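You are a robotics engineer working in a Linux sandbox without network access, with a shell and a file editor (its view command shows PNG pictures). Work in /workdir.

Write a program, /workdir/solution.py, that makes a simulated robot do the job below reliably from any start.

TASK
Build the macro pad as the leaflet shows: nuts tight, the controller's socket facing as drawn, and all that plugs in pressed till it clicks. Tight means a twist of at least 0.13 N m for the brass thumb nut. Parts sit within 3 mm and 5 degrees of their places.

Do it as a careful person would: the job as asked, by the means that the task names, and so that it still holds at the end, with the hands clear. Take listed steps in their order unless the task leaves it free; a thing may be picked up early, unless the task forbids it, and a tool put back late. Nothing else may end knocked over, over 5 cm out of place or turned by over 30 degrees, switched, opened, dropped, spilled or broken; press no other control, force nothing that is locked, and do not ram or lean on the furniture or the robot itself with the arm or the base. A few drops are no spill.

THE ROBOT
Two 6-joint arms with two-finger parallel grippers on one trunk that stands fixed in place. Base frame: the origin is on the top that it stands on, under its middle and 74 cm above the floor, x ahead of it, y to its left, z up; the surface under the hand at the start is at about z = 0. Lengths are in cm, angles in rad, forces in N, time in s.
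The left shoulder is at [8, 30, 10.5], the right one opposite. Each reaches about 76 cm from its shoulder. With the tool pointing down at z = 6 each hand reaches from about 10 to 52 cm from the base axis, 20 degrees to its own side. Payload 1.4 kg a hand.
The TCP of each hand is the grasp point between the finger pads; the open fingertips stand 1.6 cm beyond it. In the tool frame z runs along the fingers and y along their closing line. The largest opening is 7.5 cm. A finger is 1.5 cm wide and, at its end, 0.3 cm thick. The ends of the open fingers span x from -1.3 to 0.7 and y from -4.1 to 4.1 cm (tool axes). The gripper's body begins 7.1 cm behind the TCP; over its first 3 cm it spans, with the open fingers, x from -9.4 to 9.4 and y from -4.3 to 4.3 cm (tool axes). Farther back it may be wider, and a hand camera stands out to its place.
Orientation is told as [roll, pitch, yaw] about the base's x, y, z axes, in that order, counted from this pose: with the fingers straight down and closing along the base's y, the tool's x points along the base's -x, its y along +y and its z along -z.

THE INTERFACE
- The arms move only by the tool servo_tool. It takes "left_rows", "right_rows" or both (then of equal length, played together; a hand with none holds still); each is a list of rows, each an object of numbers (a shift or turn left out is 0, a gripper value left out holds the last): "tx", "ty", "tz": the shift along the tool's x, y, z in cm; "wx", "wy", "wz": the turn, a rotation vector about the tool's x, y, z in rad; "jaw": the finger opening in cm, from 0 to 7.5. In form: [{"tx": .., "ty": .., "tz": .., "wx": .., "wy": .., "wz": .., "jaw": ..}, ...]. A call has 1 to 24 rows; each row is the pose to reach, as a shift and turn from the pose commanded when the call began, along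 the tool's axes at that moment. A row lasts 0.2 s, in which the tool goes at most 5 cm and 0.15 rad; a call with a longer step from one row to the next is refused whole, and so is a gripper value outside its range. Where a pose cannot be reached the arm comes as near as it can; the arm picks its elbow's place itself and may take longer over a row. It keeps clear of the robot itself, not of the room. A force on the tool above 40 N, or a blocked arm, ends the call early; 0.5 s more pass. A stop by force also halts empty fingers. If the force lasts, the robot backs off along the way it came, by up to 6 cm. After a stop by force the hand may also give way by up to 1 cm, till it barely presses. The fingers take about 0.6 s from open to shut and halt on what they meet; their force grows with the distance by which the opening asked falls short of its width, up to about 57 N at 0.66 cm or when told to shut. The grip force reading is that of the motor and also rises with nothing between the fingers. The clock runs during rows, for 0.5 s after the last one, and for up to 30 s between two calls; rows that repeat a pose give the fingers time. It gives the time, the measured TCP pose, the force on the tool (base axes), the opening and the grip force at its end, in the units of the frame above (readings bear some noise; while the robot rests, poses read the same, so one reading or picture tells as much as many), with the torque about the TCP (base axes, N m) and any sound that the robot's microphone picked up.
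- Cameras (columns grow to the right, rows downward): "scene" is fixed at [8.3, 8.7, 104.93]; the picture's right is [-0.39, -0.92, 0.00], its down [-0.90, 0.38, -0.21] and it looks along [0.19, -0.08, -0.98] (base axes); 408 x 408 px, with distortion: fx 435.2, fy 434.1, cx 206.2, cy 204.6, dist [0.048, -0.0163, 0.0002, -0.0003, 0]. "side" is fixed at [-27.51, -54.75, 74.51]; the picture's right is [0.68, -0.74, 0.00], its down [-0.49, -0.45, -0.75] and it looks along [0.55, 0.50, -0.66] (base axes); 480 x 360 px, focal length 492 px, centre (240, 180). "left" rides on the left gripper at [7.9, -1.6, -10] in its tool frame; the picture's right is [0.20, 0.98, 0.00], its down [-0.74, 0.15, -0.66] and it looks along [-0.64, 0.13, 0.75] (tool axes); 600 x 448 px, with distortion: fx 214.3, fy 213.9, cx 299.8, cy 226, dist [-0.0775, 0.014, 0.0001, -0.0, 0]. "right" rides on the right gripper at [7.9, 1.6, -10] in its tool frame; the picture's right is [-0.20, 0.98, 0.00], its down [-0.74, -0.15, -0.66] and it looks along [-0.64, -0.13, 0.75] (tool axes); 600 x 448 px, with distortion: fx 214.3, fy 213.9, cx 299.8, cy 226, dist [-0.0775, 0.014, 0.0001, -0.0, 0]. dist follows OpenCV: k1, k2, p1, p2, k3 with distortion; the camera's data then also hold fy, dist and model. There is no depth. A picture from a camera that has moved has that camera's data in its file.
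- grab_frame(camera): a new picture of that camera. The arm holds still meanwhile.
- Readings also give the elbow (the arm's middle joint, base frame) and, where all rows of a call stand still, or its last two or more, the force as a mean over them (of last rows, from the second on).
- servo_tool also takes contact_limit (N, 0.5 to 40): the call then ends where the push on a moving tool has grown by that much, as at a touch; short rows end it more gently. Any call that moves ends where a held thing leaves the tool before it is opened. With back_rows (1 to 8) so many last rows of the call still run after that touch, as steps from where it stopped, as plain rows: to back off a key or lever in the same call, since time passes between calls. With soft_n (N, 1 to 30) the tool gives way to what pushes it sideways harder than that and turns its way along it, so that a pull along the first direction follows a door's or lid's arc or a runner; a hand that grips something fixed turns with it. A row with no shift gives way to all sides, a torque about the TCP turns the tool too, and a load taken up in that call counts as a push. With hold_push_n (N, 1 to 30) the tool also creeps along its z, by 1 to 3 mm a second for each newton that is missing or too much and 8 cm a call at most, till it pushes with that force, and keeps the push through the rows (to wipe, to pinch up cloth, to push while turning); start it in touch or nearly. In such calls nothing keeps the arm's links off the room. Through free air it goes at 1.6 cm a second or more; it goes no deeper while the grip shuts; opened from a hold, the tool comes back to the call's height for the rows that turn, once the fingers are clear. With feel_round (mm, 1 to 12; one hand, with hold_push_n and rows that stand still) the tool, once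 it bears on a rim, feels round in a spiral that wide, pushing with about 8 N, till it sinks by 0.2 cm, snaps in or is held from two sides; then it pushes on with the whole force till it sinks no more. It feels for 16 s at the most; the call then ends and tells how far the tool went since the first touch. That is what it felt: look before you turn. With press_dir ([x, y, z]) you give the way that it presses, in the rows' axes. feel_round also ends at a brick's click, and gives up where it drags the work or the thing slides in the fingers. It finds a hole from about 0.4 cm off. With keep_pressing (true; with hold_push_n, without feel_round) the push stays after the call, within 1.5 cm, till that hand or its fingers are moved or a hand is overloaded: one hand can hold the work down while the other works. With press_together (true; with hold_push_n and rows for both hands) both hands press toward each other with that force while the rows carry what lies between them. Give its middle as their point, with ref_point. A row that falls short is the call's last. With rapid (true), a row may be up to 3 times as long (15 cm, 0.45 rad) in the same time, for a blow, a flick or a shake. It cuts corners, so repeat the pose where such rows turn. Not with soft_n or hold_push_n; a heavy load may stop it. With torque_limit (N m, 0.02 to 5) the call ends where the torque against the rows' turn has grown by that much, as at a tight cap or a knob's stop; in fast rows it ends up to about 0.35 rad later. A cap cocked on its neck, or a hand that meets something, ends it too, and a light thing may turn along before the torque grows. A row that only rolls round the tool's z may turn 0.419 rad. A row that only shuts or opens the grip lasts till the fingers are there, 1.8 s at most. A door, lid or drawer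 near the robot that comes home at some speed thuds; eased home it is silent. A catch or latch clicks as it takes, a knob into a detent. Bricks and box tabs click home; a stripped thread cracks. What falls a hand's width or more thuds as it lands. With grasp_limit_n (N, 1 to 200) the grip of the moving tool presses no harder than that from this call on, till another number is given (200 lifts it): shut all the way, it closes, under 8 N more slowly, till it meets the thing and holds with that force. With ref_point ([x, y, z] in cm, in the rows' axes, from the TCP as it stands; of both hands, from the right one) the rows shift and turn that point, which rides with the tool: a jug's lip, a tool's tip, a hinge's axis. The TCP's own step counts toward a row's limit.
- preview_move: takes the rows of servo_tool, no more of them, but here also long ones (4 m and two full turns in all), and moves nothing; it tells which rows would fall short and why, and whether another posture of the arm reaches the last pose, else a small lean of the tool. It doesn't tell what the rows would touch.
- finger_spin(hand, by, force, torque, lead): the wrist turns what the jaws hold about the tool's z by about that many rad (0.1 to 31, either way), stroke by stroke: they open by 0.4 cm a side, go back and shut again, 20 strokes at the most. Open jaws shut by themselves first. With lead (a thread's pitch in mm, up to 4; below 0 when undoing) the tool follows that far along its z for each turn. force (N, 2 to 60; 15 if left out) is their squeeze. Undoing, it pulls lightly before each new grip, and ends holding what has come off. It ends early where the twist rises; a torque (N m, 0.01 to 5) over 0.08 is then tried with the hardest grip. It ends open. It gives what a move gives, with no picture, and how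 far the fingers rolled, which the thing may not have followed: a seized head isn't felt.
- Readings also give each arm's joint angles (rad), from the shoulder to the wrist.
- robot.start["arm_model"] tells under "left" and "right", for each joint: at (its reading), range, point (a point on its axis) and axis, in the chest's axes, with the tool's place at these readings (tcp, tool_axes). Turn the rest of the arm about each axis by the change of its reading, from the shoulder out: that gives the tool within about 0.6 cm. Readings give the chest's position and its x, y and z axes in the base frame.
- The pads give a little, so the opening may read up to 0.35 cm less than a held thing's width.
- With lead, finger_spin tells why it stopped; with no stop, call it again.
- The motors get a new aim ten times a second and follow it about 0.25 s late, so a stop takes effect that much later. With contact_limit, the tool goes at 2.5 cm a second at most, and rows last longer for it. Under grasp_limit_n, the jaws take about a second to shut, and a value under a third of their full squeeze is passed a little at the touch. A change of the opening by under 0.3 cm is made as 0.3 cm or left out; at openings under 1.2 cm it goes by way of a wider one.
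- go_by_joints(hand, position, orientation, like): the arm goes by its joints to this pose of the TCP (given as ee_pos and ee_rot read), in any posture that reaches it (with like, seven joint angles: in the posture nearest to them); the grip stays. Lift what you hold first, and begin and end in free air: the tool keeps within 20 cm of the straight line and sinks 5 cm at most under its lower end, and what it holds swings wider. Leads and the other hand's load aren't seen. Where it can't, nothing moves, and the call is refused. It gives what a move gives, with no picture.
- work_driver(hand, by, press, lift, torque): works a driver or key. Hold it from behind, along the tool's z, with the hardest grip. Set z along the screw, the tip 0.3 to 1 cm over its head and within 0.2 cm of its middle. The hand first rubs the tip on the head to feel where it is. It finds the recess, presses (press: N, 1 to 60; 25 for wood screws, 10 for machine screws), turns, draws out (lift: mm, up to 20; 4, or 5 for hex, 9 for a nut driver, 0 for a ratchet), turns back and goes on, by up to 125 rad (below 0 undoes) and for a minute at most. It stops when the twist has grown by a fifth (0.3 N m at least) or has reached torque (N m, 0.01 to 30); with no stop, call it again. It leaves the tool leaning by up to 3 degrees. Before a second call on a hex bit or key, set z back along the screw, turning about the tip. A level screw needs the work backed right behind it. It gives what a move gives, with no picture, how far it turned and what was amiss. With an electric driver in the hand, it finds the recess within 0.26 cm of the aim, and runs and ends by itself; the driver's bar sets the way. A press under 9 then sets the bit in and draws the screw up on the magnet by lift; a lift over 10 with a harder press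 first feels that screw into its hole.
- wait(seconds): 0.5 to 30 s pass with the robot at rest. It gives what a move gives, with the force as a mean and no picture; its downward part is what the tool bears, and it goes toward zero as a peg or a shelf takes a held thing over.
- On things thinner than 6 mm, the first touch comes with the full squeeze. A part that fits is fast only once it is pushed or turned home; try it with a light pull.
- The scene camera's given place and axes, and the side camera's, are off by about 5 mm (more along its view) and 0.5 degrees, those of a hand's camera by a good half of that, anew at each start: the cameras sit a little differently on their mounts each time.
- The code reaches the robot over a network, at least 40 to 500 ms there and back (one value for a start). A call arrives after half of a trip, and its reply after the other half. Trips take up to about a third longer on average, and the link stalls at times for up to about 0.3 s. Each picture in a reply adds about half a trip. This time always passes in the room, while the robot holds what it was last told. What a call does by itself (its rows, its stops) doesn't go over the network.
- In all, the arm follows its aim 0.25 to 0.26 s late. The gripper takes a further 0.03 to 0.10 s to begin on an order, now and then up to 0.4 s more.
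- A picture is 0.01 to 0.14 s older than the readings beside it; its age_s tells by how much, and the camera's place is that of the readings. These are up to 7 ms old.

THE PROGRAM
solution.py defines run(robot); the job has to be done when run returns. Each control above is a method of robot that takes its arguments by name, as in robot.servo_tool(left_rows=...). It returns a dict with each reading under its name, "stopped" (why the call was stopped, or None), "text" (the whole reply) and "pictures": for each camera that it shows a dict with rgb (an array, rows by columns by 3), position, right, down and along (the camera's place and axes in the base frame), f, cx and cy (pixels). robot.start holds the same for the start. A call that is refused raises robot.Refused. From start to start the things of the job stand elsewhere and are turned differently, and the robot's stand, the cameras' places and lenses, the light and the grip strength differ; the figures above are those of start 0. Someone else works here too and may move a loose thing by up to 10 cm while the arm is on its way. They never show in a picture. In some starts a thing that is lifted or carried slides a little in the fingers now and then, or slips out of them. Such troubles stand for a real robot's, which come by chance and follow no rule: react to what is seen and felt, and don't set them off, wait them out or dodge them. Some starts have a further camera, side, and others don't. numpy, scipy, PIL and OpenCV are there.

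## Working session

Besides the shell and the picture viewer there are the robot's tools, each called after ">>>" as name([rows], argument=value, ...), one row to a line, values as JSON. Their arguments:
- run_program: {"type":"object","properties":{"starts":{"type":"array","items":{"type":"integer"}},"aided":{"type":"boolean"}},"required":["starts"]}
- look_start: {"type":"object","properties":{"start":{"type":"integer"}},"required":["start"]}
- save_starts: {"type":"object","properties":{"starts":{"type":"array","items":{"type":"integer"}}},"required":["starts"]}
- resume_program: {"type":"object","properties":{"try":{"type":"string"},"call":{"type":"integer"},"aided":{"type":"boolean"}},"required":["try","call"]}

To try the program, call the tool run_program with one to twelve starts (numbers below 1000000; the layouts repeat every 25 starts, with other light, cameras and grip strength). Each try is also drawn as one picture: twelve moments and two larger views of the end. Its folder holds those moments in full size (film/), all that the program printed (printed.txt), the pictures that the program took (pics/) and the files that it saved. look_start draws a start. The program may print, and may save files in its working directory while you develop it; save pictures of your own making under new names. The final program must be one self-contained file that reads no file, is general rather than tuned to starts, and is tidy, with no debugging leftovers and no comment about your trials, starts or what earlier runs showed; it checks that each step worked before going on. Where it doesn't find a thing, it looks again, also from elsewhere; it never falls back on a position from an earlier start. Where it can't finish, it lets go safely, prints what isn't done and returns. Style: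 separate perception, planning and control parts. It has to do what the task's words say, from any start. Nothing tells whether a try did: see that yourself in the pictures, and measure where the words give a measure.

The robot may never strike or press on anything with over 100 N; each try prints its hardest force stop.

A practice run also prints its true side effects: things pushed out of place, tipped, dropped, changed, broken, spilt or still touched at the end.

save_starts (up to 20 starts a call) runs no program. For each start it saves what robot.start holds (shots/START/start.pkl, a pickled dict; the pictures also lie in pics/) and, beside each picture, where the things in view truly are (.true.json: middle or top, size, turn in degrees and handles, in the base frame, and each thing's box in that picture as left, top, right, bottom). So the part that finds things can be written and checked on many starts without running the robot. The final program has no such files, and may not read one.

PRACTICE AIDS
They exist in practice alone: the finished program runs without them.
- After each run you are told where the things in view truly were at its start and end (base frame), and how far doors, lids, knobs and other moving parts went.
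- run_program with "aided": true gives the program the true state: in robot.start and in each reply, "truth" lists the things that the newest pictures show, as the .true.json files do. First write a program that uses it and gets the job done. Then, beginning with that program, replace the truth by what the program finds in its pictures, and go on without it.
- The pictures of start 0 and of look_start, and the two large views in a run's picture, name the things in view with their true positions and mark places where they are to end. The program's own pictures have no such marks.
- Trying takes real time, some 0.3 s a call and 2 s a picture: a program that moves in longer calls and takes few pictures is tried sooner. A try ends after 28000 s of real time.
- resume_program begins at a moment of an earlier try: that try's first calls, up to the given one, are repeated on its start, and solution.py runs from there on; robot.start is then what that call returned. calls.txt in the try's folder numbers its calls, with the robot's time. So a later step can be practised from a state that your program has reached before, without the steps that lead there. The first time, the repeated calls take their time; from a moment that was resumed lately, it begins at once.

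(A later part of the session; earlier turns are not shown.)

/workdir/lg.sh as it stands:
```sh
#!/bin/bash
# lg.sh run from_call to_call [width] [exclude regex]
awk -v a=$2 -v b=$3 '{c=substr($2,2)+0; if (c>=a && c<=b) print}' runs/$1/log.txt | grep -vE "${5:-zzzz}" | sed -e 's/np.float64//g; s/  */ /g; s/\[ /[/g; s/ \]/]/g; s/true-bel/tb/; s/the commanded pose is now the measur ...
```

```bash
cd /workdir && ./lg.sh 046_start7 609 623 250; sed -n 609,621p runs/046_start7/calls.txt | tr '\n' ';'; ./lg.sh 046_start2 498 520 230 "finds"; ./lg.sh 046_start23 515 535 230 "finds";  ./lg.sh 046_start13 1014 1024 200 | head -5; ./lg.sh 046_start13 885 1014 200 "seek|pad" | head -16
```

```text
 998.7 c609 confirm [0.01 -0.05 0. 0. 0. 1.18] tb [0.07 0.1 0.05] dy-1 tilt0 ['ch 0.99']
1008.3 c620 ! ['stopped in row 1 (right hand): the force on the tool passed its limit at 40 N (the readings are from after the stop); ']
1008.3 c620 TROUBLE stopped in row 1 (right hand): the force on the tool passed its limit at 40 N (the readings are from after the stop);  ['take', 'close_on', 'shut', 'set_jaw', 'play']
1008.3 c620 fingers [20.09 -51.37 3.22] y82 t179.5 w0.03 gf0.0 F[0.3, -1.5, 3.2]
1010.6 c623 take red switch [20.13 -51.3 0.] y-8 t0.0 right cost 0.1 yaw 0 at [0. 0. 2.4] pitch 0 fit=True touch=False
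609 998.8 s grab_frame;610 999.2 s preview_move;611 1000.0 s servo_tool;612 1000.9 s servo_tool;613 1001.7 s servo_tool;614 1002.5 s servo_tool;615 1003.5 s servo_tool;616 1004.4 s servo_tool;617 1005.2 s servo_tool;618 1006.0 s servo_tool;619 1007.4 s servo_tool;620 1008.3 s servo_tool;621 1009.4 s servo_tool; 800.9 c498 seek True 5 [-0.08 -0. 0.51] [0.04 -0.07 0.52] [-0.03 0.04 0.49] [0.08 0.01 0.4] W0.10
 803.9 c500 ! ['heard: snap']
 805.4 c501 home True [-0.01 -0.01 0.] w0.88 gf52.2 F[0.7, 0.4, 6.2] tb [0.17 -0.1 0.16] dy-1 tilt1
 808.6 c503 ===== 13 plug in the display (real 1410 s, cpu 40)
 808.6 c503 take display [47.21 -17.18 0.] y5 t0.0 right cost 2.4 yaw 0 at [0. 0. 1.98] pitch 0 fit=True touch=False
 811.7 c505 confirm [0.08 0.08 0. 0. 0. 0.59] tb [0.12 -0.01 0.01] dy-0 tilt0 ['ay 0.96']
 818.5 c512 TROUBLE something beside the display is in the fingers' way [ 'insert', 'fetch', 'take', 'close_on']
 818.5 c512 fingers [47.01 -17.17 2.78] y-174 t179.5 w3.89 gf0.0 F[-3.7, 0.4, 6.5]
 819.8 c514 take display [47.28 -17.09 0.] y-174 t0.0 right cost 2.3 yaw 180 at [0.31 -0. 1.94] pitch 11 fit=False touch=False
 821.9 c516 confirm [0.01 -0.14 0. 0. 0. -0.1] tb [0.14 -0.14 0.01] dy0 tilt0 ['ay 0.97']
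 822.0 c515 home True [0.03 -0.03 -0.02] w0.87 gf56.6 F[1.5, 0.1, 8.4] tb [-0.02 0.11 0.16] dy0 tilt0
 824.3 c517 ===== 13 plug in the display (real 1568 s, cpu 43)
 824.3 c517 take display [40.08 8.54 0.] y-0 t0.0 left cost 5.0 yaw 0 at [0. 0. 1.98] pitch 0 fit=True touch=False
 832.5 c520 confirm [0.15 0.02 0. 0. 0. 0.07] tb [-0.23 -0.05 0.01] dy1 tilt0 ['ay 0.89']
 839.9 c528 TROUBLE something beside the display is in the fingers' way [ 'insert', 'fetch', 'take', 'close_on']
 839.9 c528 fingers [40.19 8.64 2.83] y180 t179.7 w3.85 gf0.1 F[1.4, -1.4, 8.5]
 841.2 c530 take display [40.23 8.55 0.] y180 t0.0 left cost 4.5 yaw 90 at [0. 0. 1.86] pitch 0 fit=False touch=False
 845.3 c532 confirm [0.1 0.32 0. 0. 0. -2.46] tb [-0.13 0.26 0.01] dy4 tilt0 ['ay 0.80']
1703.4 c1014 seek False 14 [-0.12 -0.08 0.51] [-0.04 0. 0.51] [0.12 -0.07 0.51] [-0.05 -0.12 0.49] [-0.11 0.1 0.49] [0.13 -0.2 0.5] [0.03 0.11 0.51] [-0.14 -0.07 0.5] [-0.02 -0.19 0.5] [-0.16 -0.09 0.
1703.4 c1014 TROUBLE the blue switch does not go into its seat [    'insert']
1703.4 c1014 held [17.57 -15.13 1.67] y-168 t0.4 tb [0.23 0.04 0.08] dy0 tilt94 w1.39 gf55.6 F[0.7, 1.9, 4.2]
1703.4 c1014 put blue switch [24. -13. 0.] y-168 t0.0
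1712.4 c1021 put [24.06 -12.95 0.] y-168 t0.0 tb [0.24 0.05 0.05] dy-1 tilt97
1487.0 c887 shut w1.36 tips 0.84 moved 0.04
1487.0 c887 closed w1.36 gf56.3 F[-0.2, 0.7, -0.3] [-0.17 0.08 -0. -0.16 -0.06 0.09]
1488.7 c889 in hand ok 15/20 [0.14 -0.03 -0. -0. -0. 0.] tb [0.19 0.13 -0.01] dy-1 tilt0
1488.7 c889 taken w1.36 gf56.0 F[0.2, 0.7, -1.0] held [-0.3 -0.03 0. 0. -0. -0.] tb [0.19 0.13 -0.01] dy-1 tilt0
1493.3 c891 in hand ok 13/20 [0.01 0.01 -0. 0. -0. -0.] tb [0.21 0.03 -0.01] dy-1 tilt0
1499.8 c897 in hand ok 15/19 [-0.06 -0.01 -0. -0. -0. 0.] tb [0.21 0.01 0.07] dy-1 tilt0
1499.8 c897 rim [-0.3 0.4 0.5] held moved [-0.05 0. -0.] w1.36 gf56.1 F[0.0, -0.8, 5.4] tb [0.21 0.01 0.07] dy-1 tilt0 yaw -180 True err 0.00
1504.2 c899 ! ['heard: snap']
1505.7 c900 home True [-0.12 -0.05 0.04] w1.36 gf55.7 F[0.1, 0.9, 6.4] tb [0.22 0.08 0.03] dy-1 tilt0
1508.3 c902 ===== 17 plug in the blue switch (real 2782 s, cpu 60)
1508.3 c902 take blue switch [20.22 -48.47 0.] y83 t0.0 right cost 2.0 yaw -90 at [0. 0. 2.4] pitch 0 fit=True touch=False
1512.7 c904 confirm [-0.01 -0.1 0. 0. 0. 1.93] tb [-0.02 0.09 0.05] dy-0 tilt0 ['ch 0.90']
1524.0 c914 shut w0.31 tips 1.14 moved -0.01
1529.8 c918 shut w1.39 tips 0.02 moved -0.03
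1535.5 c922 shut w1.39 tips 0.17 moved 0.02
1540.7 c926 shut w1.39 tips 0.77 moved 0.07
```

```bash
cd /workdir; ls; wc -l src/*; cat src/60_arm.py
```

```text
__pycache__
build.sh
ck.py
col.py
dev.py
devtail.py
ed.py
fing.py
harness.py
leaf.py
lg.sh
lib.py
mkdev.sh
mkexp.sh
pics
prep.py
rec.py
runs
shots
show.py
snap
solution.py
src
src_old4
src_old5
st.py
start0
study1.py
study2.py
study3.py
t.py
t2.py
t2b.py
t3.py
t4.py
t5.py
t6.py
tab.py
tmp
toff.py
toff2.py
tpa.py
tparts.py
tpb.py
tpc.py
tplan.py
v
vw.py
    12 src/00_head.py
   106 src/10_geometry.py
   173 src/20_kinematics.py
   203 src/25_kit.py
   256 src/30_view.py
   198 src/32_plates.py
   158 src/33_parts.py
   131 src/34_atlas.py
   254 src/40_scene.py
   200 src/50_room.py
   402 src/55_grasps.py
   144 src/60_arm.py
   257 src/65_handler.py
   316 src/70_job.py
  2810 total
# ================================================================ control: one arm

ROW_KEYS = ("tx", "ty", "tz", "wx", "wy", "wz")


class Trouble(Exception):
    """A step did not work."""


class NoWay(Trouble):
    """A hand can't get to a pose."""


class Arm:
    """One arm, moved to true poses of its hand."""

    def __init__(self, robot, side):
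        self.robot, self.side = robot, side
        self.body = Body(side, robot.start)
        self.other = None
        self.thing = self.grasp = self.held = None      # what it holds, how, and that thing's pose in the hand's frame
        self.clicks = 0                                 # how many were heard during its moves, less the pops that undo one
        self.fell_short = False                         # whether its last move ended before its last row
        self.table_colour = None
        self._note(robot.start)

    def _note(self, reply):
        self.reading, self.opening = read_pose(reply, self.side), reply[self.side + "_width"]
        self.squeeze = reply[self.side + "_finger_force"]

    @property
    def hand(self):
        return self.body.hand(self.reading)

    @property
    def load(self):
        return carry_balls(self.held, self.thing.balls) if self.thing else NO_LOAD

    def grips(self):
        """Whether the fingers stand as far apart as they do on the thing of its grasp."""
        return -0.25 - self.grasp.play < self.opening - self.grasp.width < 0.25

    def balls(self):
        joints = self.body.joints(self.reading)
        return np.vstack([self.body.arm_balls(joints), self.body.hand_balls(joints),
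                          carry_balls(self.hand, finger_balls(self.opening))])

    def view_of(self, picture):
        balls = np.vstack([self.body.arm_balls(self.body.joints(self.reading)), self.other.balls(), MAST])
        view = View(picture, self.body, self.reading, self.opening, balls, self.table_colour)
        self.table_colour = view.table
        return view

    def look(self):
        return self.view_of(self.robot.grab_frame(camera=self.side)["pictures"][self.side])

    def play(self, rows, **options):
        """Plays rows; True if a limit on the torque ended them."""
        try:
            reply = self.robot.servo_tool(**{self.side + "_rows": rows}, **options)
        except self.robot.Refused as refusal:
            raise Trouble(f"a move was refused: {refusal}")
        self._note(reply)
        released = "left the tool" in (reply["stopped"] or "") and not self.thing
        self.fell_short = "out of reach" in reply["text"] or released
        heard = " ".join(line for line in reply["text"].splitlines() if "heard" in line)
        self.clicks += heard.count("snap") + heard.count("click") - heard.count("pop")
        if self.thing and not self.grips():
            raise Trouble(f"the {self.thing.name} has slipped")
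        if "leant" in reply["text"]:
            raise Trouble("the arm has met something")
        limited = "torque_limit" in options and "torque" in (reply["stopped"] or "")
        if reply["stopped"] and not limited and not released:
            raise Trouble(reply["stopped"])
        return limited

    def _row(self, reading, jaw):
        row = dict(zip(ROW_KEYS, twist_of(inverse(self.reading) @ reading).tolist()))
        return row if jaw is None else dict(row, jaw=float(jaw))

    def follow(self, hands, jaw=None, stride=4.2, **options):
        """Moves the hand through these poses; the fingers go to the jaw once it has reached the first."""
        steps, last = [], self.reading
        for index, goal in enumerate(map(self.body.reading_for, hands)):
            gap = twist_of(inverse(last) @ goal)
            count = math.ceil(max(norm(gap[:3]) / stride, norm(gap[3:]) / 0.146, 0.5))
            steps += [(blend(last, goal, (i + 1) / count), jaw if index else None) for i in range(count)]
            last = goal
        shortfalls = 0
        while steps:
            gap = twist_of(inverse(self.reading) @ steps[0][0])
            count = math.ceil(max(norm(gap[:3]) / 4.9, norm(gap[3:]) / 0.148))
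            steps[:0] = [(blend(self.reading, steps[0][0], i / count), None) for i in range(1, count)]
            count = next((i for i, (step, _) in enumerate(steps[:24]) if norm(turn_vector(inverse(self.reading) @ step)) > 3.0), 24)
            self.play([self._row(*step) for step in steps[:count]], **options)
            misses = [norm(twist_of(inverse(self.reading) @ step) * [1, 1, 1, 5, 5, 5]) for step, _ in steps[:count]]
            reached = np.argmin(misses) if self.fell_short else len(misses) - 1
            steps, shortfalls = steps[reached + 1:], shortfalls + self.fell_short
            if misses[reached] > 4.5 or shortfalls > 12:
                raise Trouble("the arm did not get there")

    def may_follow(self, hands, way=()):
        """Whether the robot's own check lets the hand follow these poses, once it has come along a way."""
        way = way[::-math.ceil(len(way) / 16) or 1][::-1]
        rows = [self._row(self.body.reading_for(hand), None) for hand in [*way, *hands]]
        try:
            text = self.robot.preview_move(**{self.side + "_rows": rows})["text"]
        except self.robot.Refused:
            return False
        short = re.search(r"fall short: [^(]*?(\d+) \(", text)
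        return not (short and int(short[1]) > len(way) and "robot's body" in text)

    def miss(self, hand, lever=3.0):
        """How far the hand is from a pose, counting a turn by what it does at the lever's end."""
        gap = twist_of(inverse(self.hand) @ hand)
        return math.hypot(norm(gap[:3]), lever * norm(gap[3:]))

    def settle(self, hand, within=0.12, lever=3.0, tries=3):
        """Corrects the hand's pose till it is near enough."""
        for _ in range(tries):
            if self.miss(hand, lever) > within:
                self.follow([hand], stride=1.5)

    def set_jaw(self, opening, **options):
        self.play([{"jaw": float(opening)}], **options)

    def press(self, force, twist=0.0):
        """Goes straight down till the hand pushes with this force, twisting to and fro meanwhile."""
        rows = [{"wz": twist * way} for way in (0, 1, 1, -1, -1, 0)] if twist else [{}] * 4
        self.play(rows, hold_push_n=force, press_dir=(-self.hand[2, :3]).tolist())

    def nudge(self, shifts):
        """Shifts the hand's aim, one row for each shift (base axes, all from the present aim)."""
        self.play([dict(zip(ROW_KEYS, (self.hand[:3, :3].T @ shift).tolist())) for shift in np.array(shifts, float)])

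    def twirl(self, place, yaw, jaw, step, **options):
        """Sets the fingers, then turns the upright hand at a place to a yaw; True if a limit on the torque ended that."""
        start = hand_yaw(self.hand)
        turn = wrapped(yaw - start)
        hands = [tool_pose(place, start + turn * share) for share in np.linspace(0, 1, math.ceil(abs(turn) / step) + 1)[1:]]
        pause = [] if jaw is None else [{"jaw": jaw}] * 3
        return self.play(pause + [self._row(self.body.reading_for(hand), None) for hand in hands], **options)
```

```bash
cd /workdir; cat src/65_handler.py
```

```text
# ================================================================ control: finding, taking and carrying

GENTLE = 7.0     # N with which the fingers first meet a small part
HOVER = 6.5      # the grasp point's height for a close look at a small part
DROOP = 0.003    # how far a hand sinks as its fingers shut, for each cm of its reach


class Handler:
    """Finds things, takes them and puts them down."""

    def __init__(self, robot):
        self.right, self.left = self.arms = Arm(robot, "right"), Arm(robot, "left")
        self.right.other, self.left.other = self.left, self.right
        self.scene = Scene([arm.body for arm in self.arms])
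        self.room = Room(self.scene)
        self.planner = Planner(self.room, [arm.body for arm in self.arms], self.permits)
        self.first_views = [arm.view_of(robot.start["pictures"][arm.side]) for arm in self.arms]
        self.lens = self.first_views[0].lens
        self.tours = itertools.count()

    def arm_with(self, body):
        return next(arm for arm in self.arms if arm.body is body)

    def travel(self, arm, goal, jaw=None):
        way = route(self.room, arm.body, arm.hand, goal, max(arm.opening, jaw or 0), arm.load, arm.other.balls())
        if way is None:
            raise NoWay("there is no clear way")
        arm.follow(way, jaw, stride=2.4 if isinstance(arm.thing, Part) else 4.2)

    def park(self, arm):
        hand = self.room.parking(arm.body)
        if arm.miss(hand) > 4:
            self.travel(arm, hand, WIDE_OPEN)

    def look(self, arm):
        """A new view, from which the scene and the pose of what the hand holds are brought up to date."""
        view = arm.look()
        if arm.thing:
            seen = in_hand(view, arm.thing, view.hand @ arm.held)
            view.shows_load = seen is not None
            if view.shows_load:
                arm.held = inverse(view.hand) @ seen
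            view.mask_solid(carry(view.hand @ arm.held, arm.thing.corners))
        self.scene.add(view)
        return view

    def tour(self, look, near=None, views=()):
        """Views of the kit's part of the table, or of what is near a place, taken with both hands in turn."""
        survey, views = Survey(self.room, self.lens, next(self.tours), near), list(views)
        for view in views:
            survey.add(view)
        for arm, most in ((self.left, 5), (self.right, 11)):
            if survey.concerns(arm.body):
                if arm is self.right or not views:
                    self.park(arm.other)
                for _ in range(most):
                    way = survey.next_way(arm.body, arm.hand, arm.other.balls())
                    if way is None:
                        break
                    arm.follow(way, WIDE_OPEN)
                    views.append(look(arm))
                    survey.add(views[-1])
        return views

    def survey(self):
        """The first look round, which also calibrates the arms."""
        def look(arm):
            views.append(arm.look())
            self.scene.table_end = table_end(views) + doubt
            return views[-1]

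        views, doubt = list(self.first_views), 2.5
        self.scene.table_end = table_end(views) + doubt
        self.scene.calibrate(self.tour(look, views=views))

    def locate(self, thing):
        """A thing's pose; if that is not known, the thing is sought, first near where it was."""
        scene, near = self.scene, self.scene.last_seen.get(thing)
        if scene.whereabouts(thing) is None and near is not None:
            scene.search(thing, scene.views[-1:], near)
            if scene.whereabouts(thing) is None:
                scene.search(thing, self.tour(self.look, near), near)
        if scene.whereabouts(thing) is None:
            scene.search(thing, self.tour(self.look), None)
        if scene.whereabouts(thing) is None:
            raise Trouble(f"the {thing.name} is not to be seen")
        return scene.whereabouts(thing)

    def way_to(self, move):
        """The way to where a hand looks at a thing before it takes it; None if none is clear."""
        arm, opening = self.arm_with(move.body), move.grasp.first.opening
        self.park(arm.other)
        hover = self.room.above(arm.body, move.grasp.over(move.frame, 3.5), CRUISE if move.thing in LAYERS else HOVER, opening)
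        return route(self.room, arm.body, arm.hand, hover, max(arm.opening, opening), others=arm.other.balls())

    def permits(self, move):
        """Whether a hand has a way to a move's grasp that the robot's own check lets pass."""
        way = self.way_to(move)
        return way is not None and self.arm_with(move.body).may_follow(move.grasp.descent(move.frame), way)

    def inspect(self, arm, thing, frame):
        """A thing's pose as the hand over it sees it, or None.  Glare may hide a part, so it is then viewed from round about."""
        seen, hover = self.scene.confirm(thing, frame, self.look(arm)), arm.hand
        for shift in disc(4.0, 0)[::8]:
            if seen is not None or thing in LAYERS or any(distance(find.frame, frame) < 11 for find in self.scene.finds_of(thing.whole)):
                break
            if self.room.clearance(arm.body, shifted(*shift) @ hover, arm.opening) > 1.0:
                arm.follow([shifted(*shift) @ hover])
                seen = self.scene.confirm(thing, frame, self.look(arm))
                arm.follow([hover])
        return seen

    def shut(self, arm, thing):
        if thing not in LAYERS:
            arm.set_jaw(0, grasp_limit_n=GENTLE)
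        arm.set_jaw(0, grasp_limit_n=arm.grasp.force)

    def correct_depth(self, arm, part, height):
        """Grips a part anew till the hand has the height that leaves the fingers room at its seat."""
        for _ in range(3):
            if part in SWITCHES.values() and arm.opening > arm.grasp.width + 0.06:      # they are on its flange
                height = max(height, arm.hand[2, 3] + 0.17)
            elif arm.opening < arm.grasp.width - 0.25:                                  # they are above its body
                height = min(height, arm.hand[2, 3] - 0.2)
            rise = height - arm.hand[2, 3]
            if abs(rise) < 0.12:
                break
            arm.set_jaw(arm.grasp.opening)
            arm.nudge([(0, 0, rise)])
            self.shut(arm, part)

    def close_on(self, arm, thing, frame, grasp, rise):
        """Brings the open fingers down round a thing from a little above it and shuts them; gives its pose in the hand."""
        hand, near = grasp.over(frame), grasp.over(frame, rise)
        arm.follow([near], stride=2.0)
        arm.settle(near, 0.1)
        if arm.miss(near) > 0.5:
            raise Trouble(f"the hand does not get to the {thing.name}")
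        if abs(arm.opening - grasp.opening) > 0.3:
            arm.set_jaw(grasp.opening)
        arm.grasp, exact = grasp, thing in PARTS and grasp.fitting and grasp.force == HARDEST and not grasp.touching
        aim = shifted(z=exact * DROOP * norm(hand[:2, 3] - arm.body.chain.foot)) @ hand
        arm.follow([aim], stride=0.7)
        for allowed in (1.0, 0.45, 0.45):
            if arm.hand[2, 3] > aim[2, 3] + allowed:
                raise Trouble(f"something beside the {thing.name} is in the fingers' way")
            arm.settle(aim, 0.12 if grasp.touching else 0.09, tries=1)
        if grasp.touching:
            arm.press(2)
        self.shut(arm, thing)
        if exact and arm.opening > 0.2:
            self.correct_depth(arm, thing, hand[2, 3])
        if not arm.grips():
            raise Trouble(f"the fingers have missed the {thing.name}")
        held = inverse(grasp.hand)
        held[[0, 2], 3] = (inverse(arm.hand) @ frame)[[0, 2], 3]
        return held

    def take(self, move):
        """Takes a thing as a move says; gives the arm, or None if the thing is not as the move supposed."""
        arm, grasp, thing, frame = self.arm_with(move.body), move.grasp, move.thing, move.frame
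        way, planned = self.way_to(move), grasp.over(frame)
        self.planner.tried.append(planned)
        if way is not None:
            arm.follow(way, grasp.first.opening)
            frame = self.inspect(arm, thing, frame)
        if frame is None:
            return None
        if way is None or not arm.may_follow(grasp.descent(frame)):
            self.planner.barred += [(arm.body, planned), (arm.body, grasp.over(frame))]
            return None
        self.scene.unsteady.add(thing.whole)
        arm.grasp = grasp.first
        arm.follow(grasp.descent(frame)[:1], stride=2.5)
        held = self.close_on(arm, thing, frame, grasp.first, 1.4)
        if grasp.first is not grasp:
            frame = levelled(arm.hand @ held, frame[2, 3])
            arm.set_jaw(grasp.first.opening, grasp_limit_n=HARDEST)
            held = self.close_on(arm, thing, frame, grasp, 0.7)
        arm.thing, arm.held = thing, held
        self.scene.lose(thing, frame)
        arm.follow([shifted(*height * frame[:3, :3] @ grasp.way) @ arm.hand for height in (0.6, 1.6, 3.4)], stride=1.0)
        self.look(arm)
        return arm

    def let_go(self, arm):
        """Opens the fingers and draws the hand straight up."""
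        grasp, arm.thing = arm.grasp, None
        if arm.opening < grasp.opening - 0.1 or arm.squeeze > 3:
            arm.set_jaw(min(max(grasp.opening, arm.opening + 0.5), WIDE_OPEN), grasp_limit_n=HARDEST)
        arm.grasp, clear = None, shifted(z=2.5) @ arm.hand
        arm.follow([clear, self.room.above(arm.body, clear, HOVER, arm.opening)], stride=2.0)

    def put_down(self, arm, place):
        thing, hand = arm.thing, place @ inverse(arm.held)
        self.planner.shunned.append(hand)
        self.travel(arm, shifted(z=3.5) @ hand)
        arm.settle(shifted(z=1.6) @ hand, 0.3, 9.0)
        arm.follow([shifted(z=0.3) @ hand], stride=0.7)
        arm.press(2)
        self.planner.shunned.pop()
        self.scene.expect(thing, levelled(arm.hand @ arm.held, place[2, 3]))
        self.let_go(arm)
        self.look(arm)

    def put_aside(self, thing, move):
        if move is None:
            raise Trouble(f"there is no way to move the {thing.name}")
        arm = self.take(move)
        if arm:
            self.put_down(arm, move.target)

    def uncover(self, thing):
        """A thing's pose, once it is upright and no loose plate lies on it."""
        for _ in range(6):
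            frame, hindrance = self.locate(thing), self.scene.hindrance(thing)
            if hindrance is None:
                return frame
            frame = self.uncover(hindrance) if thing in LAYERS else frame
            self.put_aside(hindrance, self.planner.clearing(hindrance, frame))
        raise Trouble(f"the {thing.name} is not free to be taken")

    def fetch(self, thing, landings):
        """Takes a thing so that it can go to one of its landings, by way of the table if need be; gives arm and landing."""
        for _ in range(8):
            frame = self.uncover(thing)
            move, final = self.planner.next_move(thing, frame, landings)
            arm = self.take(move) if final else self.put_aside(thing, move)
            if arm:
                return arm, move.target
        raise Trouble(f"the {thing.name} could not be taken")

    def bring_out(self, part):
        """Moves a small part away from an arm's foot if it lies close by one."""
        for _ in range(4):
            finds = [find for find in self.scene.sure_finds(part) if self.planner.foot_distance(find.frame) < CRAMPED]
            move = finds and self.planner.outward(finds[0].part, finds[0].frame)
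            if not move:
                break
            self.put_aside(part, move)
            self.locate(part)

    def recover(self):
        """Leaves both hands empty and clear of the table, whatever they were doing."""
        for arm in self.arms:
            if arm.thing and arm.grips():
                hold = copy.copy(arm.grasp)
                hold.hand = inverse(arm.held)
                move = self.planner.onto_table([Move(0, arm.body, hold, arm.thing, arm.hand @ arm.held, None)], anywhere)
                self.put_down(arm, move.target if move else self.scene.last_seen[arm.thing.whole])
            elif arm.grasp:
                if arm.thing:
                    self.scene.last_seen[arm.thing.whole] = arm.hand @ arm.held
                self.let_go(arm)
                self.look(arm)
```

```bash
cd /workdir; cat src/70_job.py
```

```text
# ================================================================ control: the job

TOUCH, FIRM = 4.0, 9.0               # N with which a part is set on its seat, and worked into its mouth
SINK = 0.5                           # how far below a seat's rim the hand aims, to rest on it as lightly
PLUG_FORCES = (14.0, 22.0, 30.0)
SPIN_JAW, NUT_TIPS = 1.4, 2.6        # the fingers' opening for running a nut down, and their ends' height meanwhile
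SNUG, TIGHT = 0.08, 0.21             # N m
ATTEMPTS = 5


class Fitter:
    """Feels a small part that an arm holds into its seat."""

    def __init__(self, handler, arm, seat, target):
        self.handler, self.arm, self.seat, self.target = handler, arm, seat, target
        self.pad, self.clicks = handler.scene.pad, arm.clicks
        self.heights = []         # at which the part has come to rest on the rim
        self.lowered = 0.0        # how much lower in the hand it has turned out to be
        self.screwed = False

    def offset(self):
        """Where the part is from its seat, in the pad's axes."""
        return carry(inverse(self.pad), (self.arm.hand @ self.arm.held)[:3, 3]) - self.seat.place

    def hand_at(self, across, height, yaw):
        return self.pad @ shifted(*across, height) @ self.target @ flat_pose(yaw=yaw) @ inverse(self.arm.held)

    def clicked(self):
        return self.arm.clicks > self.clicks

    def depth(self):
        """How far the part is below the rim."""
        return max(self.seat.rim, np.median(self.heights)) - self.offset()[2]

    def sunk(self):
        return self.clicked() or self.depth() > min(0.6 * self.seat.drop, 0.28)

    def touch_rim(self, across, yaw, errors):
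        """Sets the part down a little beside its seat, where its height is known, and so finds how it lies in the hand.

        The errors of height that were found like this before tell whether it is the rim that it stands on.
        False if it stands on something much higher.
        """
        arm, seat = self.arm, self.seat
        clear = PAD_TOP + 0.7 - seat.place[2]
        self.handler.travel(arm, self.hand_at(across, clear, yaw))
        self.pad = see_pad(self.handler.scene, self.handler.look(arm))
        arm.settle(self.hand_at(across, clear - 0.5, yaw), 0.12, 7.0)
        arm.follow([self.hand_at(across, seat.rim + 0.3, yaw)], stride=0.7)
        arm.press(TOUCH)
        self.pad = see_pad(self.handler.scene, self.handler.look(arm))
        error, usual = self.offset()[2] - seat.rim + self.lowered, np.median(errors[-7:])
        errors.append(error)
        lower = (error if abs(error - usual) < 0.19 else usual) - self.lowered
        ray = arm.held[:3, 3] - arm.body.camera_in_hand()[:3, 3]
        arm.held = shifted(*ray * lower / ray[2]) @ arm.held
        self.heights, self.lowered = [seat.rim], self.lowered + lower
        return error < usual + 0.35

    def work_in(self):
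        """Coaxes a part that has caught in its seat's mouth to sink."""
        if self.seat.part is KNOB:
            self.arm.nudge(list(disc(0.45, 0)[::3]) + [(0, 0, 0)])
        elif self.depth() > 0.07:
            self.arm.press(FIRM, twist=0.07)
            if not self.sunk():
                self.arm.press(TOUCH)

    def seek(self, search, hops):
        """Hops about the seat till the part sinks into it; False if it does not."""
        arm, lift = self.arm, 0.4 + min(self.seat.drop, 0.6)
        aim, lags = np.zeros(2), []      # how far the hand's aim has been shifted, and how the part stood from that
        for _ in range(hops):
            if self.sunk():
                break
            search.missed(self.offset()[:2])
            lags.append(self.offset()[:2] - aim)
            shift = search.best() - np.mean(lags[1:][-3:] or lags, 0) - aim
            aim, across = aim + shift, self.pad[:2, :2] @ shift
            arm.nudge([(0, 0, SINK + lift)] + [(*across, z) for z in (SINK + lift, SINK + lift - 0.1, SINK, SINK / 2, 0, 0)])
            if -0.3 < self.depth() < 0.07:
                self.heights.append(self.offset()[2])
            if not self.sunk():
                self.work_in()
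        return self.sunk()

    def press(self):
        """Presses ever harder till there is a click, and eases off."""
        for force in PLUG_FORCES:
            if not self.clicked():
                self.arm.press(force)
        self.arm.press(2)

    def press_home(self):
        """Presses the part till it clicks, and lets it go; False, with the part in the hand again, if it does not click.

        A part that is askew in the fingers jams or pops out again, so then it is pressed on its top.
        """
        arm, part, grasp, frame = self.arm, self.seat.part, self.arm.grasp, levelled(self.arm.hand @ self.arm.held, 0)
        self.press()
        self.handler.let_go(arm)
        if not self.clicked():
            frame = shifted(z=self.seat.place[2] + self.seat.rim - self.seat.drop) @ frame
            above = tool_pose(carry(frame, [0, 0, part.top + FINGERTIP + 0.4]), yaw_of(frame) + grasp.yaw)
            arm.set_jaw(0.6)
            arm.settle(above, 0.08, tries=4)
            self.press()
            arm.follow([shifted(z=0.6) @ above])
        if not self.clicked():
            arm.thing, arm.held, self.lowered = part, self.handler.close_on(arm, part, frame, grasp, part.top + 0.3), 0.0
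        return self.clicked()

    def screw_on(self):
        """Gives a nut its first turn, and lets it go."""
        low, _ = self.handler.planner.stroke(self.arm.body, self.seat, self.pad)
        self.arm.press(TOUCH)
        self.arm.twirl(self.arm.hand[:3, 3], low, None, 0.14, hold_push_n=TOUCH)
        self.screwed = True
        self.handler.let_go(self.arm)
        return True


def see_pad(scene, view, strictly=False):
    """The pad's frame as a view shows it; strictly, None unless the view shows it well."""
    pad, good = scene.pad_in(view)
    if pad is None:
        raise Trouble("the pad is not where it was")
    return pad if good or not strictly else None


class Builder:
    """The leaflet's steps."""

    def __init__(self, robot):
        self.handler = Handler(robot)
        self.scene, self.planner = self.handler.scene, self.handler.planner
        self.finds = collections.defaultdict(list)      # layer: how far from their places its seats were found
        self.errors = {arm: [0.08, 0.08] for arm in self.handler.arms}      # how far off the heights of the parts in its hand were
        self.filled = set()                             # seats

    def steps(self):
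        steps = [("look round", self.handler.survey, ()), ("set up the base", self.set_up_base, ())]
        steps += [(f"lay the {plate.name}", self.lay, (plate,)) for plate in LAYERS[1:]]
        steps.append(("look for the small parts", self.take_stock, ()))
        for which, seat in zip(("first", "second"), NUT_SEATS):
            steps += [(f"start the {which} nut", self.insert, (seat,)), (f"tighten the {which} nut", self.tighten, (seat,))]
        return steps + [(f"plug in the {seat.part.name}", self.insert, (seat,)) for seat in PLUG_SEATS]

    def pad(self):
        self.handler.locate(self.scene.top)
        return self.scene.pad

    def set_up_base(self):
        """Leaves the base where it stands if the hands can work there, and moves it if not.

        Before that, with no pad in a leaning hand's way yet, the small parts are brought out of cramped places.
        """
        for part in PARTS:
            self.attempt(self.handler.bring_out, (part,))
        self.handler.recover()
        for _ in range(4):
            base = self.handler.uncover(BASE)
            move = self.planner.resiting(base)
            if move is None:
                return self.scene.note_top(BASE, base, self.planner.pad_on(base))
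            self.handler.put_aside(BASE, move)
        raise Trouble("there is no place for the base")

    def take_stock(self):
        self.scene.take_stock(self.handler.tour(self.handler.look))

    def look_past(self, arm, target):
        """The pad's frame, seen from beside it, since the plate in the hand would hide it."""
        hand = self.scene.pad @ target @ inverse(arm.held)
        for spot in self.planner.viewpoints(arm.body, self.handler.lens, arm.opening, arm.thing, arm.held, hand)[:3]:
            self.handler.travel(arm, spot)
            pad = see_pad(self.scene, self.handler.look(arm), strictly=True)
            if pad is not None:
                return pad
        self.scene.lose(self.scene.top, self.scene.marks[self.scene.top].frame)
        raise Trouble("the pad is not to be seen past the plate")

    def is_threaded(self, arm):
        """Whether a view shows both holes of the plate in the hand below the posts' tops."""
        view = self.handler.look(arm)
        holes = carry(view.hand @ arm.held, [(u, 0, -arm.thing.thickness) for u in (-POST_U, POST_U)])
        return view.shows_load and holes[:, 2].max() < POST_TOP - 0.35

    def thread(self, arm, target, across):
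        """Lowers the plate in the hand over the posts; gives the pad's frame, or None if the plate stays on top of them."""
        plate, pad = arm.thing, self.look_past(arm, target)
        hand = pad @ shifted(*across, POST_TOP - LAYER_TOP[plate] + plate.thickness) @ target @ inverse(arm.held)
        arm.follow([raised(arm.body, hand, 7.5), shifted(z=1.0) @ hand], stride=2.0)
        arm.settle(shifted(z=0.6) @ hand, 0.12, 9.0)
        arm.follow([shifted(z=-SINK) @ hand], stride=0.4)
        for turn in (1, -1):
            if arm.hand[2, 3] > hand[2, 3] - 0.25:
                arm.nudge(spiral(0.18, 0.45, 3 * turn) + np.clip(hand - arm.hand, -0.3, 0.3)[:3, 3] * [0.7, 0.7, 0])
        if arm.hand[2, 3] < hand[2, 3] - 0.15:
            arm.nudge([(0, 0, -0.2), (0, 0, -0.4)])
            for _ in range(2):
                if self.is_threaded(arm):
                    return pad
                arm.nudge(spiral(0.2, 0.5, 3) + np.clip(hand - arm.hand, -0.3, 0.3)[:3, 3] * [0.7, 0.7, 0])
        lowest = carry(arm.hand @ arm.held, plate.corners)[:, 2].min()
        arm.follow([shifted(z=PAD_TOP + 1.0 - lowest) @ arm.hand], stride=1.0)
        return None

    def lower(self, plate):
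        """Fetches a plate and lets it down over the posts; False if it is not seen to lie flat there."""
        arm, target = self.handler.fetch(plate, self.planner.stack_landings(plate, self.pad()))
        for across in ((0, 0), (0, 0), (0.2, 0), (-0.2, 0), (0, 0.2), (0, -0.2)):
            pad = self.thread(arm, target, across)
            if pad is not None or norm(turn_vector(arm.grasp.hand @ arm.held)) > 0.2:
                break
        if pad is None:
            raise Trouble(f"the {plate.name} does not go over the posts")
        tips = carry(arm.hand, fingertips(arm.opening))[:, 2].min()
        room = min(tips - LAYER_TOP[self.scene.top], (arm.hand @ arm.held)[2, 3] - LAYER_TOP[plate]) - 0.1
        if room > 0.15:
            arm.follow([shifted(z=-room) @ arm.hand], stride=0.5)
        self.scene.last_seen[plate] = pad @ target
        self.handler.let_go(arm)
        return self.scene.note_laid(plate, pad @ target, pad, self.handler.look(arm))

    def lay(self, plate):
        pad, frame = self.pad(), self.handler.locate(plate)
        home = turned_like(plate, pad @ shifted(z=LAYER_TOP[plate]), frame)
        if lies_at(frame, home):
            self.scene.note_top(plate, frame, pad)
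        elif not self.lower(plate):
            raise Trouble(f"the {plate.name} does not lie flat on the stack")

    def insert(self, seat):
        """Brings a part into the mouth of its seat, and presses it home or starts it on its thread."""
        if seat in self.filled:
            return
        arm, target = self.handler.fetch(seat.part, self.planner.seat_landings(seat, self.pad()))
        fitter, finds = Fitter(self.handler, arm, seat, target), self.finds[seat.layer]
        middle, aside = np.sum(finds + [(0, 0)], 0) / (len(finds) + 1), 0.22 if seat.part is CONTROLLER else 0.35
        try:
            for side, yaw in ((1, 0.0), (-1, 0.035), (1, -0.035), (-1, 0.0)):
                if fitter.touch_rim(middle + [0, aside * side], yaw, self.errors[arm]) and fitter.seek(SeatSearch(middle), 14):
                    found = fitter.offset()[:2]
                    if fitter.screw_on() if seat.part is NUT else fitter.press_home():
                        return finds.append(found)
            raise Trouble(f"the {seat.part.name} does not go into its seat")
        finally:
            if fitter.clicked() or fitter.screwed:
                self.filled.add(seat)
                arm.thing = None

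    def reach_nut(self, arm, seat, yaw):
        """Sets the open fingers round a nut on its post; gives the grasp point's place."""
        tips = [seat.place[0], 0, NUT_TIPS + FINGERTIP]
        self.handler.travel(arm, tool_pose(carry(self.scene.pad, tips) + 2.2 * UP, yaw), NUT_OPENING)
        place = carry(see_pad(self.scene, self.handler.look(arm)), tips)
        arm.settle(tool_pose(place + 1.7 * UP, yaw), 0.15)
        arm.follow([tool_pose(place, yaw)], stride=0.7)
        return place

    def tighten(self, seat):
        """Runs a nut down in quick strokes, then pulls it tight in slow ones with the hardest grip."""
        pad = self.pad()
        arm = min(self.handler.arms, key=lambda arm: min(self.planner.approaches(arm.body, seat, pad), default=(math.inf,))[0]
                  + 0.02 * distance(arm.hand, pad))
        low, high = self.planner.stroke(arm.body, seat, pad)
        self.handler.park(arm.other)
        snug, pulls = False, 0
        for stroke in range(int(75 / (high - low))):
            if stroke % 6 == 0:
                place = self.reach_nut(arm, seat, high)
            arm.settle(tool_pose(place, high), tries=2)
            if snug:
                arm.set_jaw(0)
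                snug = arm.twirl(arm.hand[:3, 3], high - 1.1, None, 0.05, torque_limit=TIGHT)
                pulls = pulls + 1 if snug else 0
            else:
                snug = arm.twirl(place, low, SPIN_JAW, 0.36, rapid=True, torque_limit=SNUG)
            arm.set_jaw(NUT_OPENING)
            if pulls == 2:
                return arm.follow([shifted(z=2.5) @ arm.hand])
            arm.twirl(place, high, None, 0.36, rapid=True)
        raise Trouble("the nut does not get tight")

    def attempt(self, step, arguments):
        """Does a step, clearing up and trying again after a trouble; gives the last trouble if it never works."""
        trouble = None
        for _ in range(ATTEMPTS):
            try:
                self.handler.recover()
                step(*arguments)
                return None
            except Trouble as latest:
                trouble = latest
        return trouble

    def withdraw(self):
        for arm in self.handler.arms:
            self.handler.park(arm)


def run(robot):
    builder = Builder(robot)
    steps = builder.steps()
    for index, (name, step, arguments) in enumerate(steps):
        trouble = builder.attempt(step, arguments)
        if trouble:
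            print(f"Could not {name}: {trouble}.")
            print("Not done:", "; ".join(name for name, _, _ in steps[index:]))
            break
    else:
        print("The macro pad is built.")
    trouble = builder.attempt(builder.withdraw, ())
    if trouble:
        print(f"Could not withdraw the hands: {trouble}.")
```

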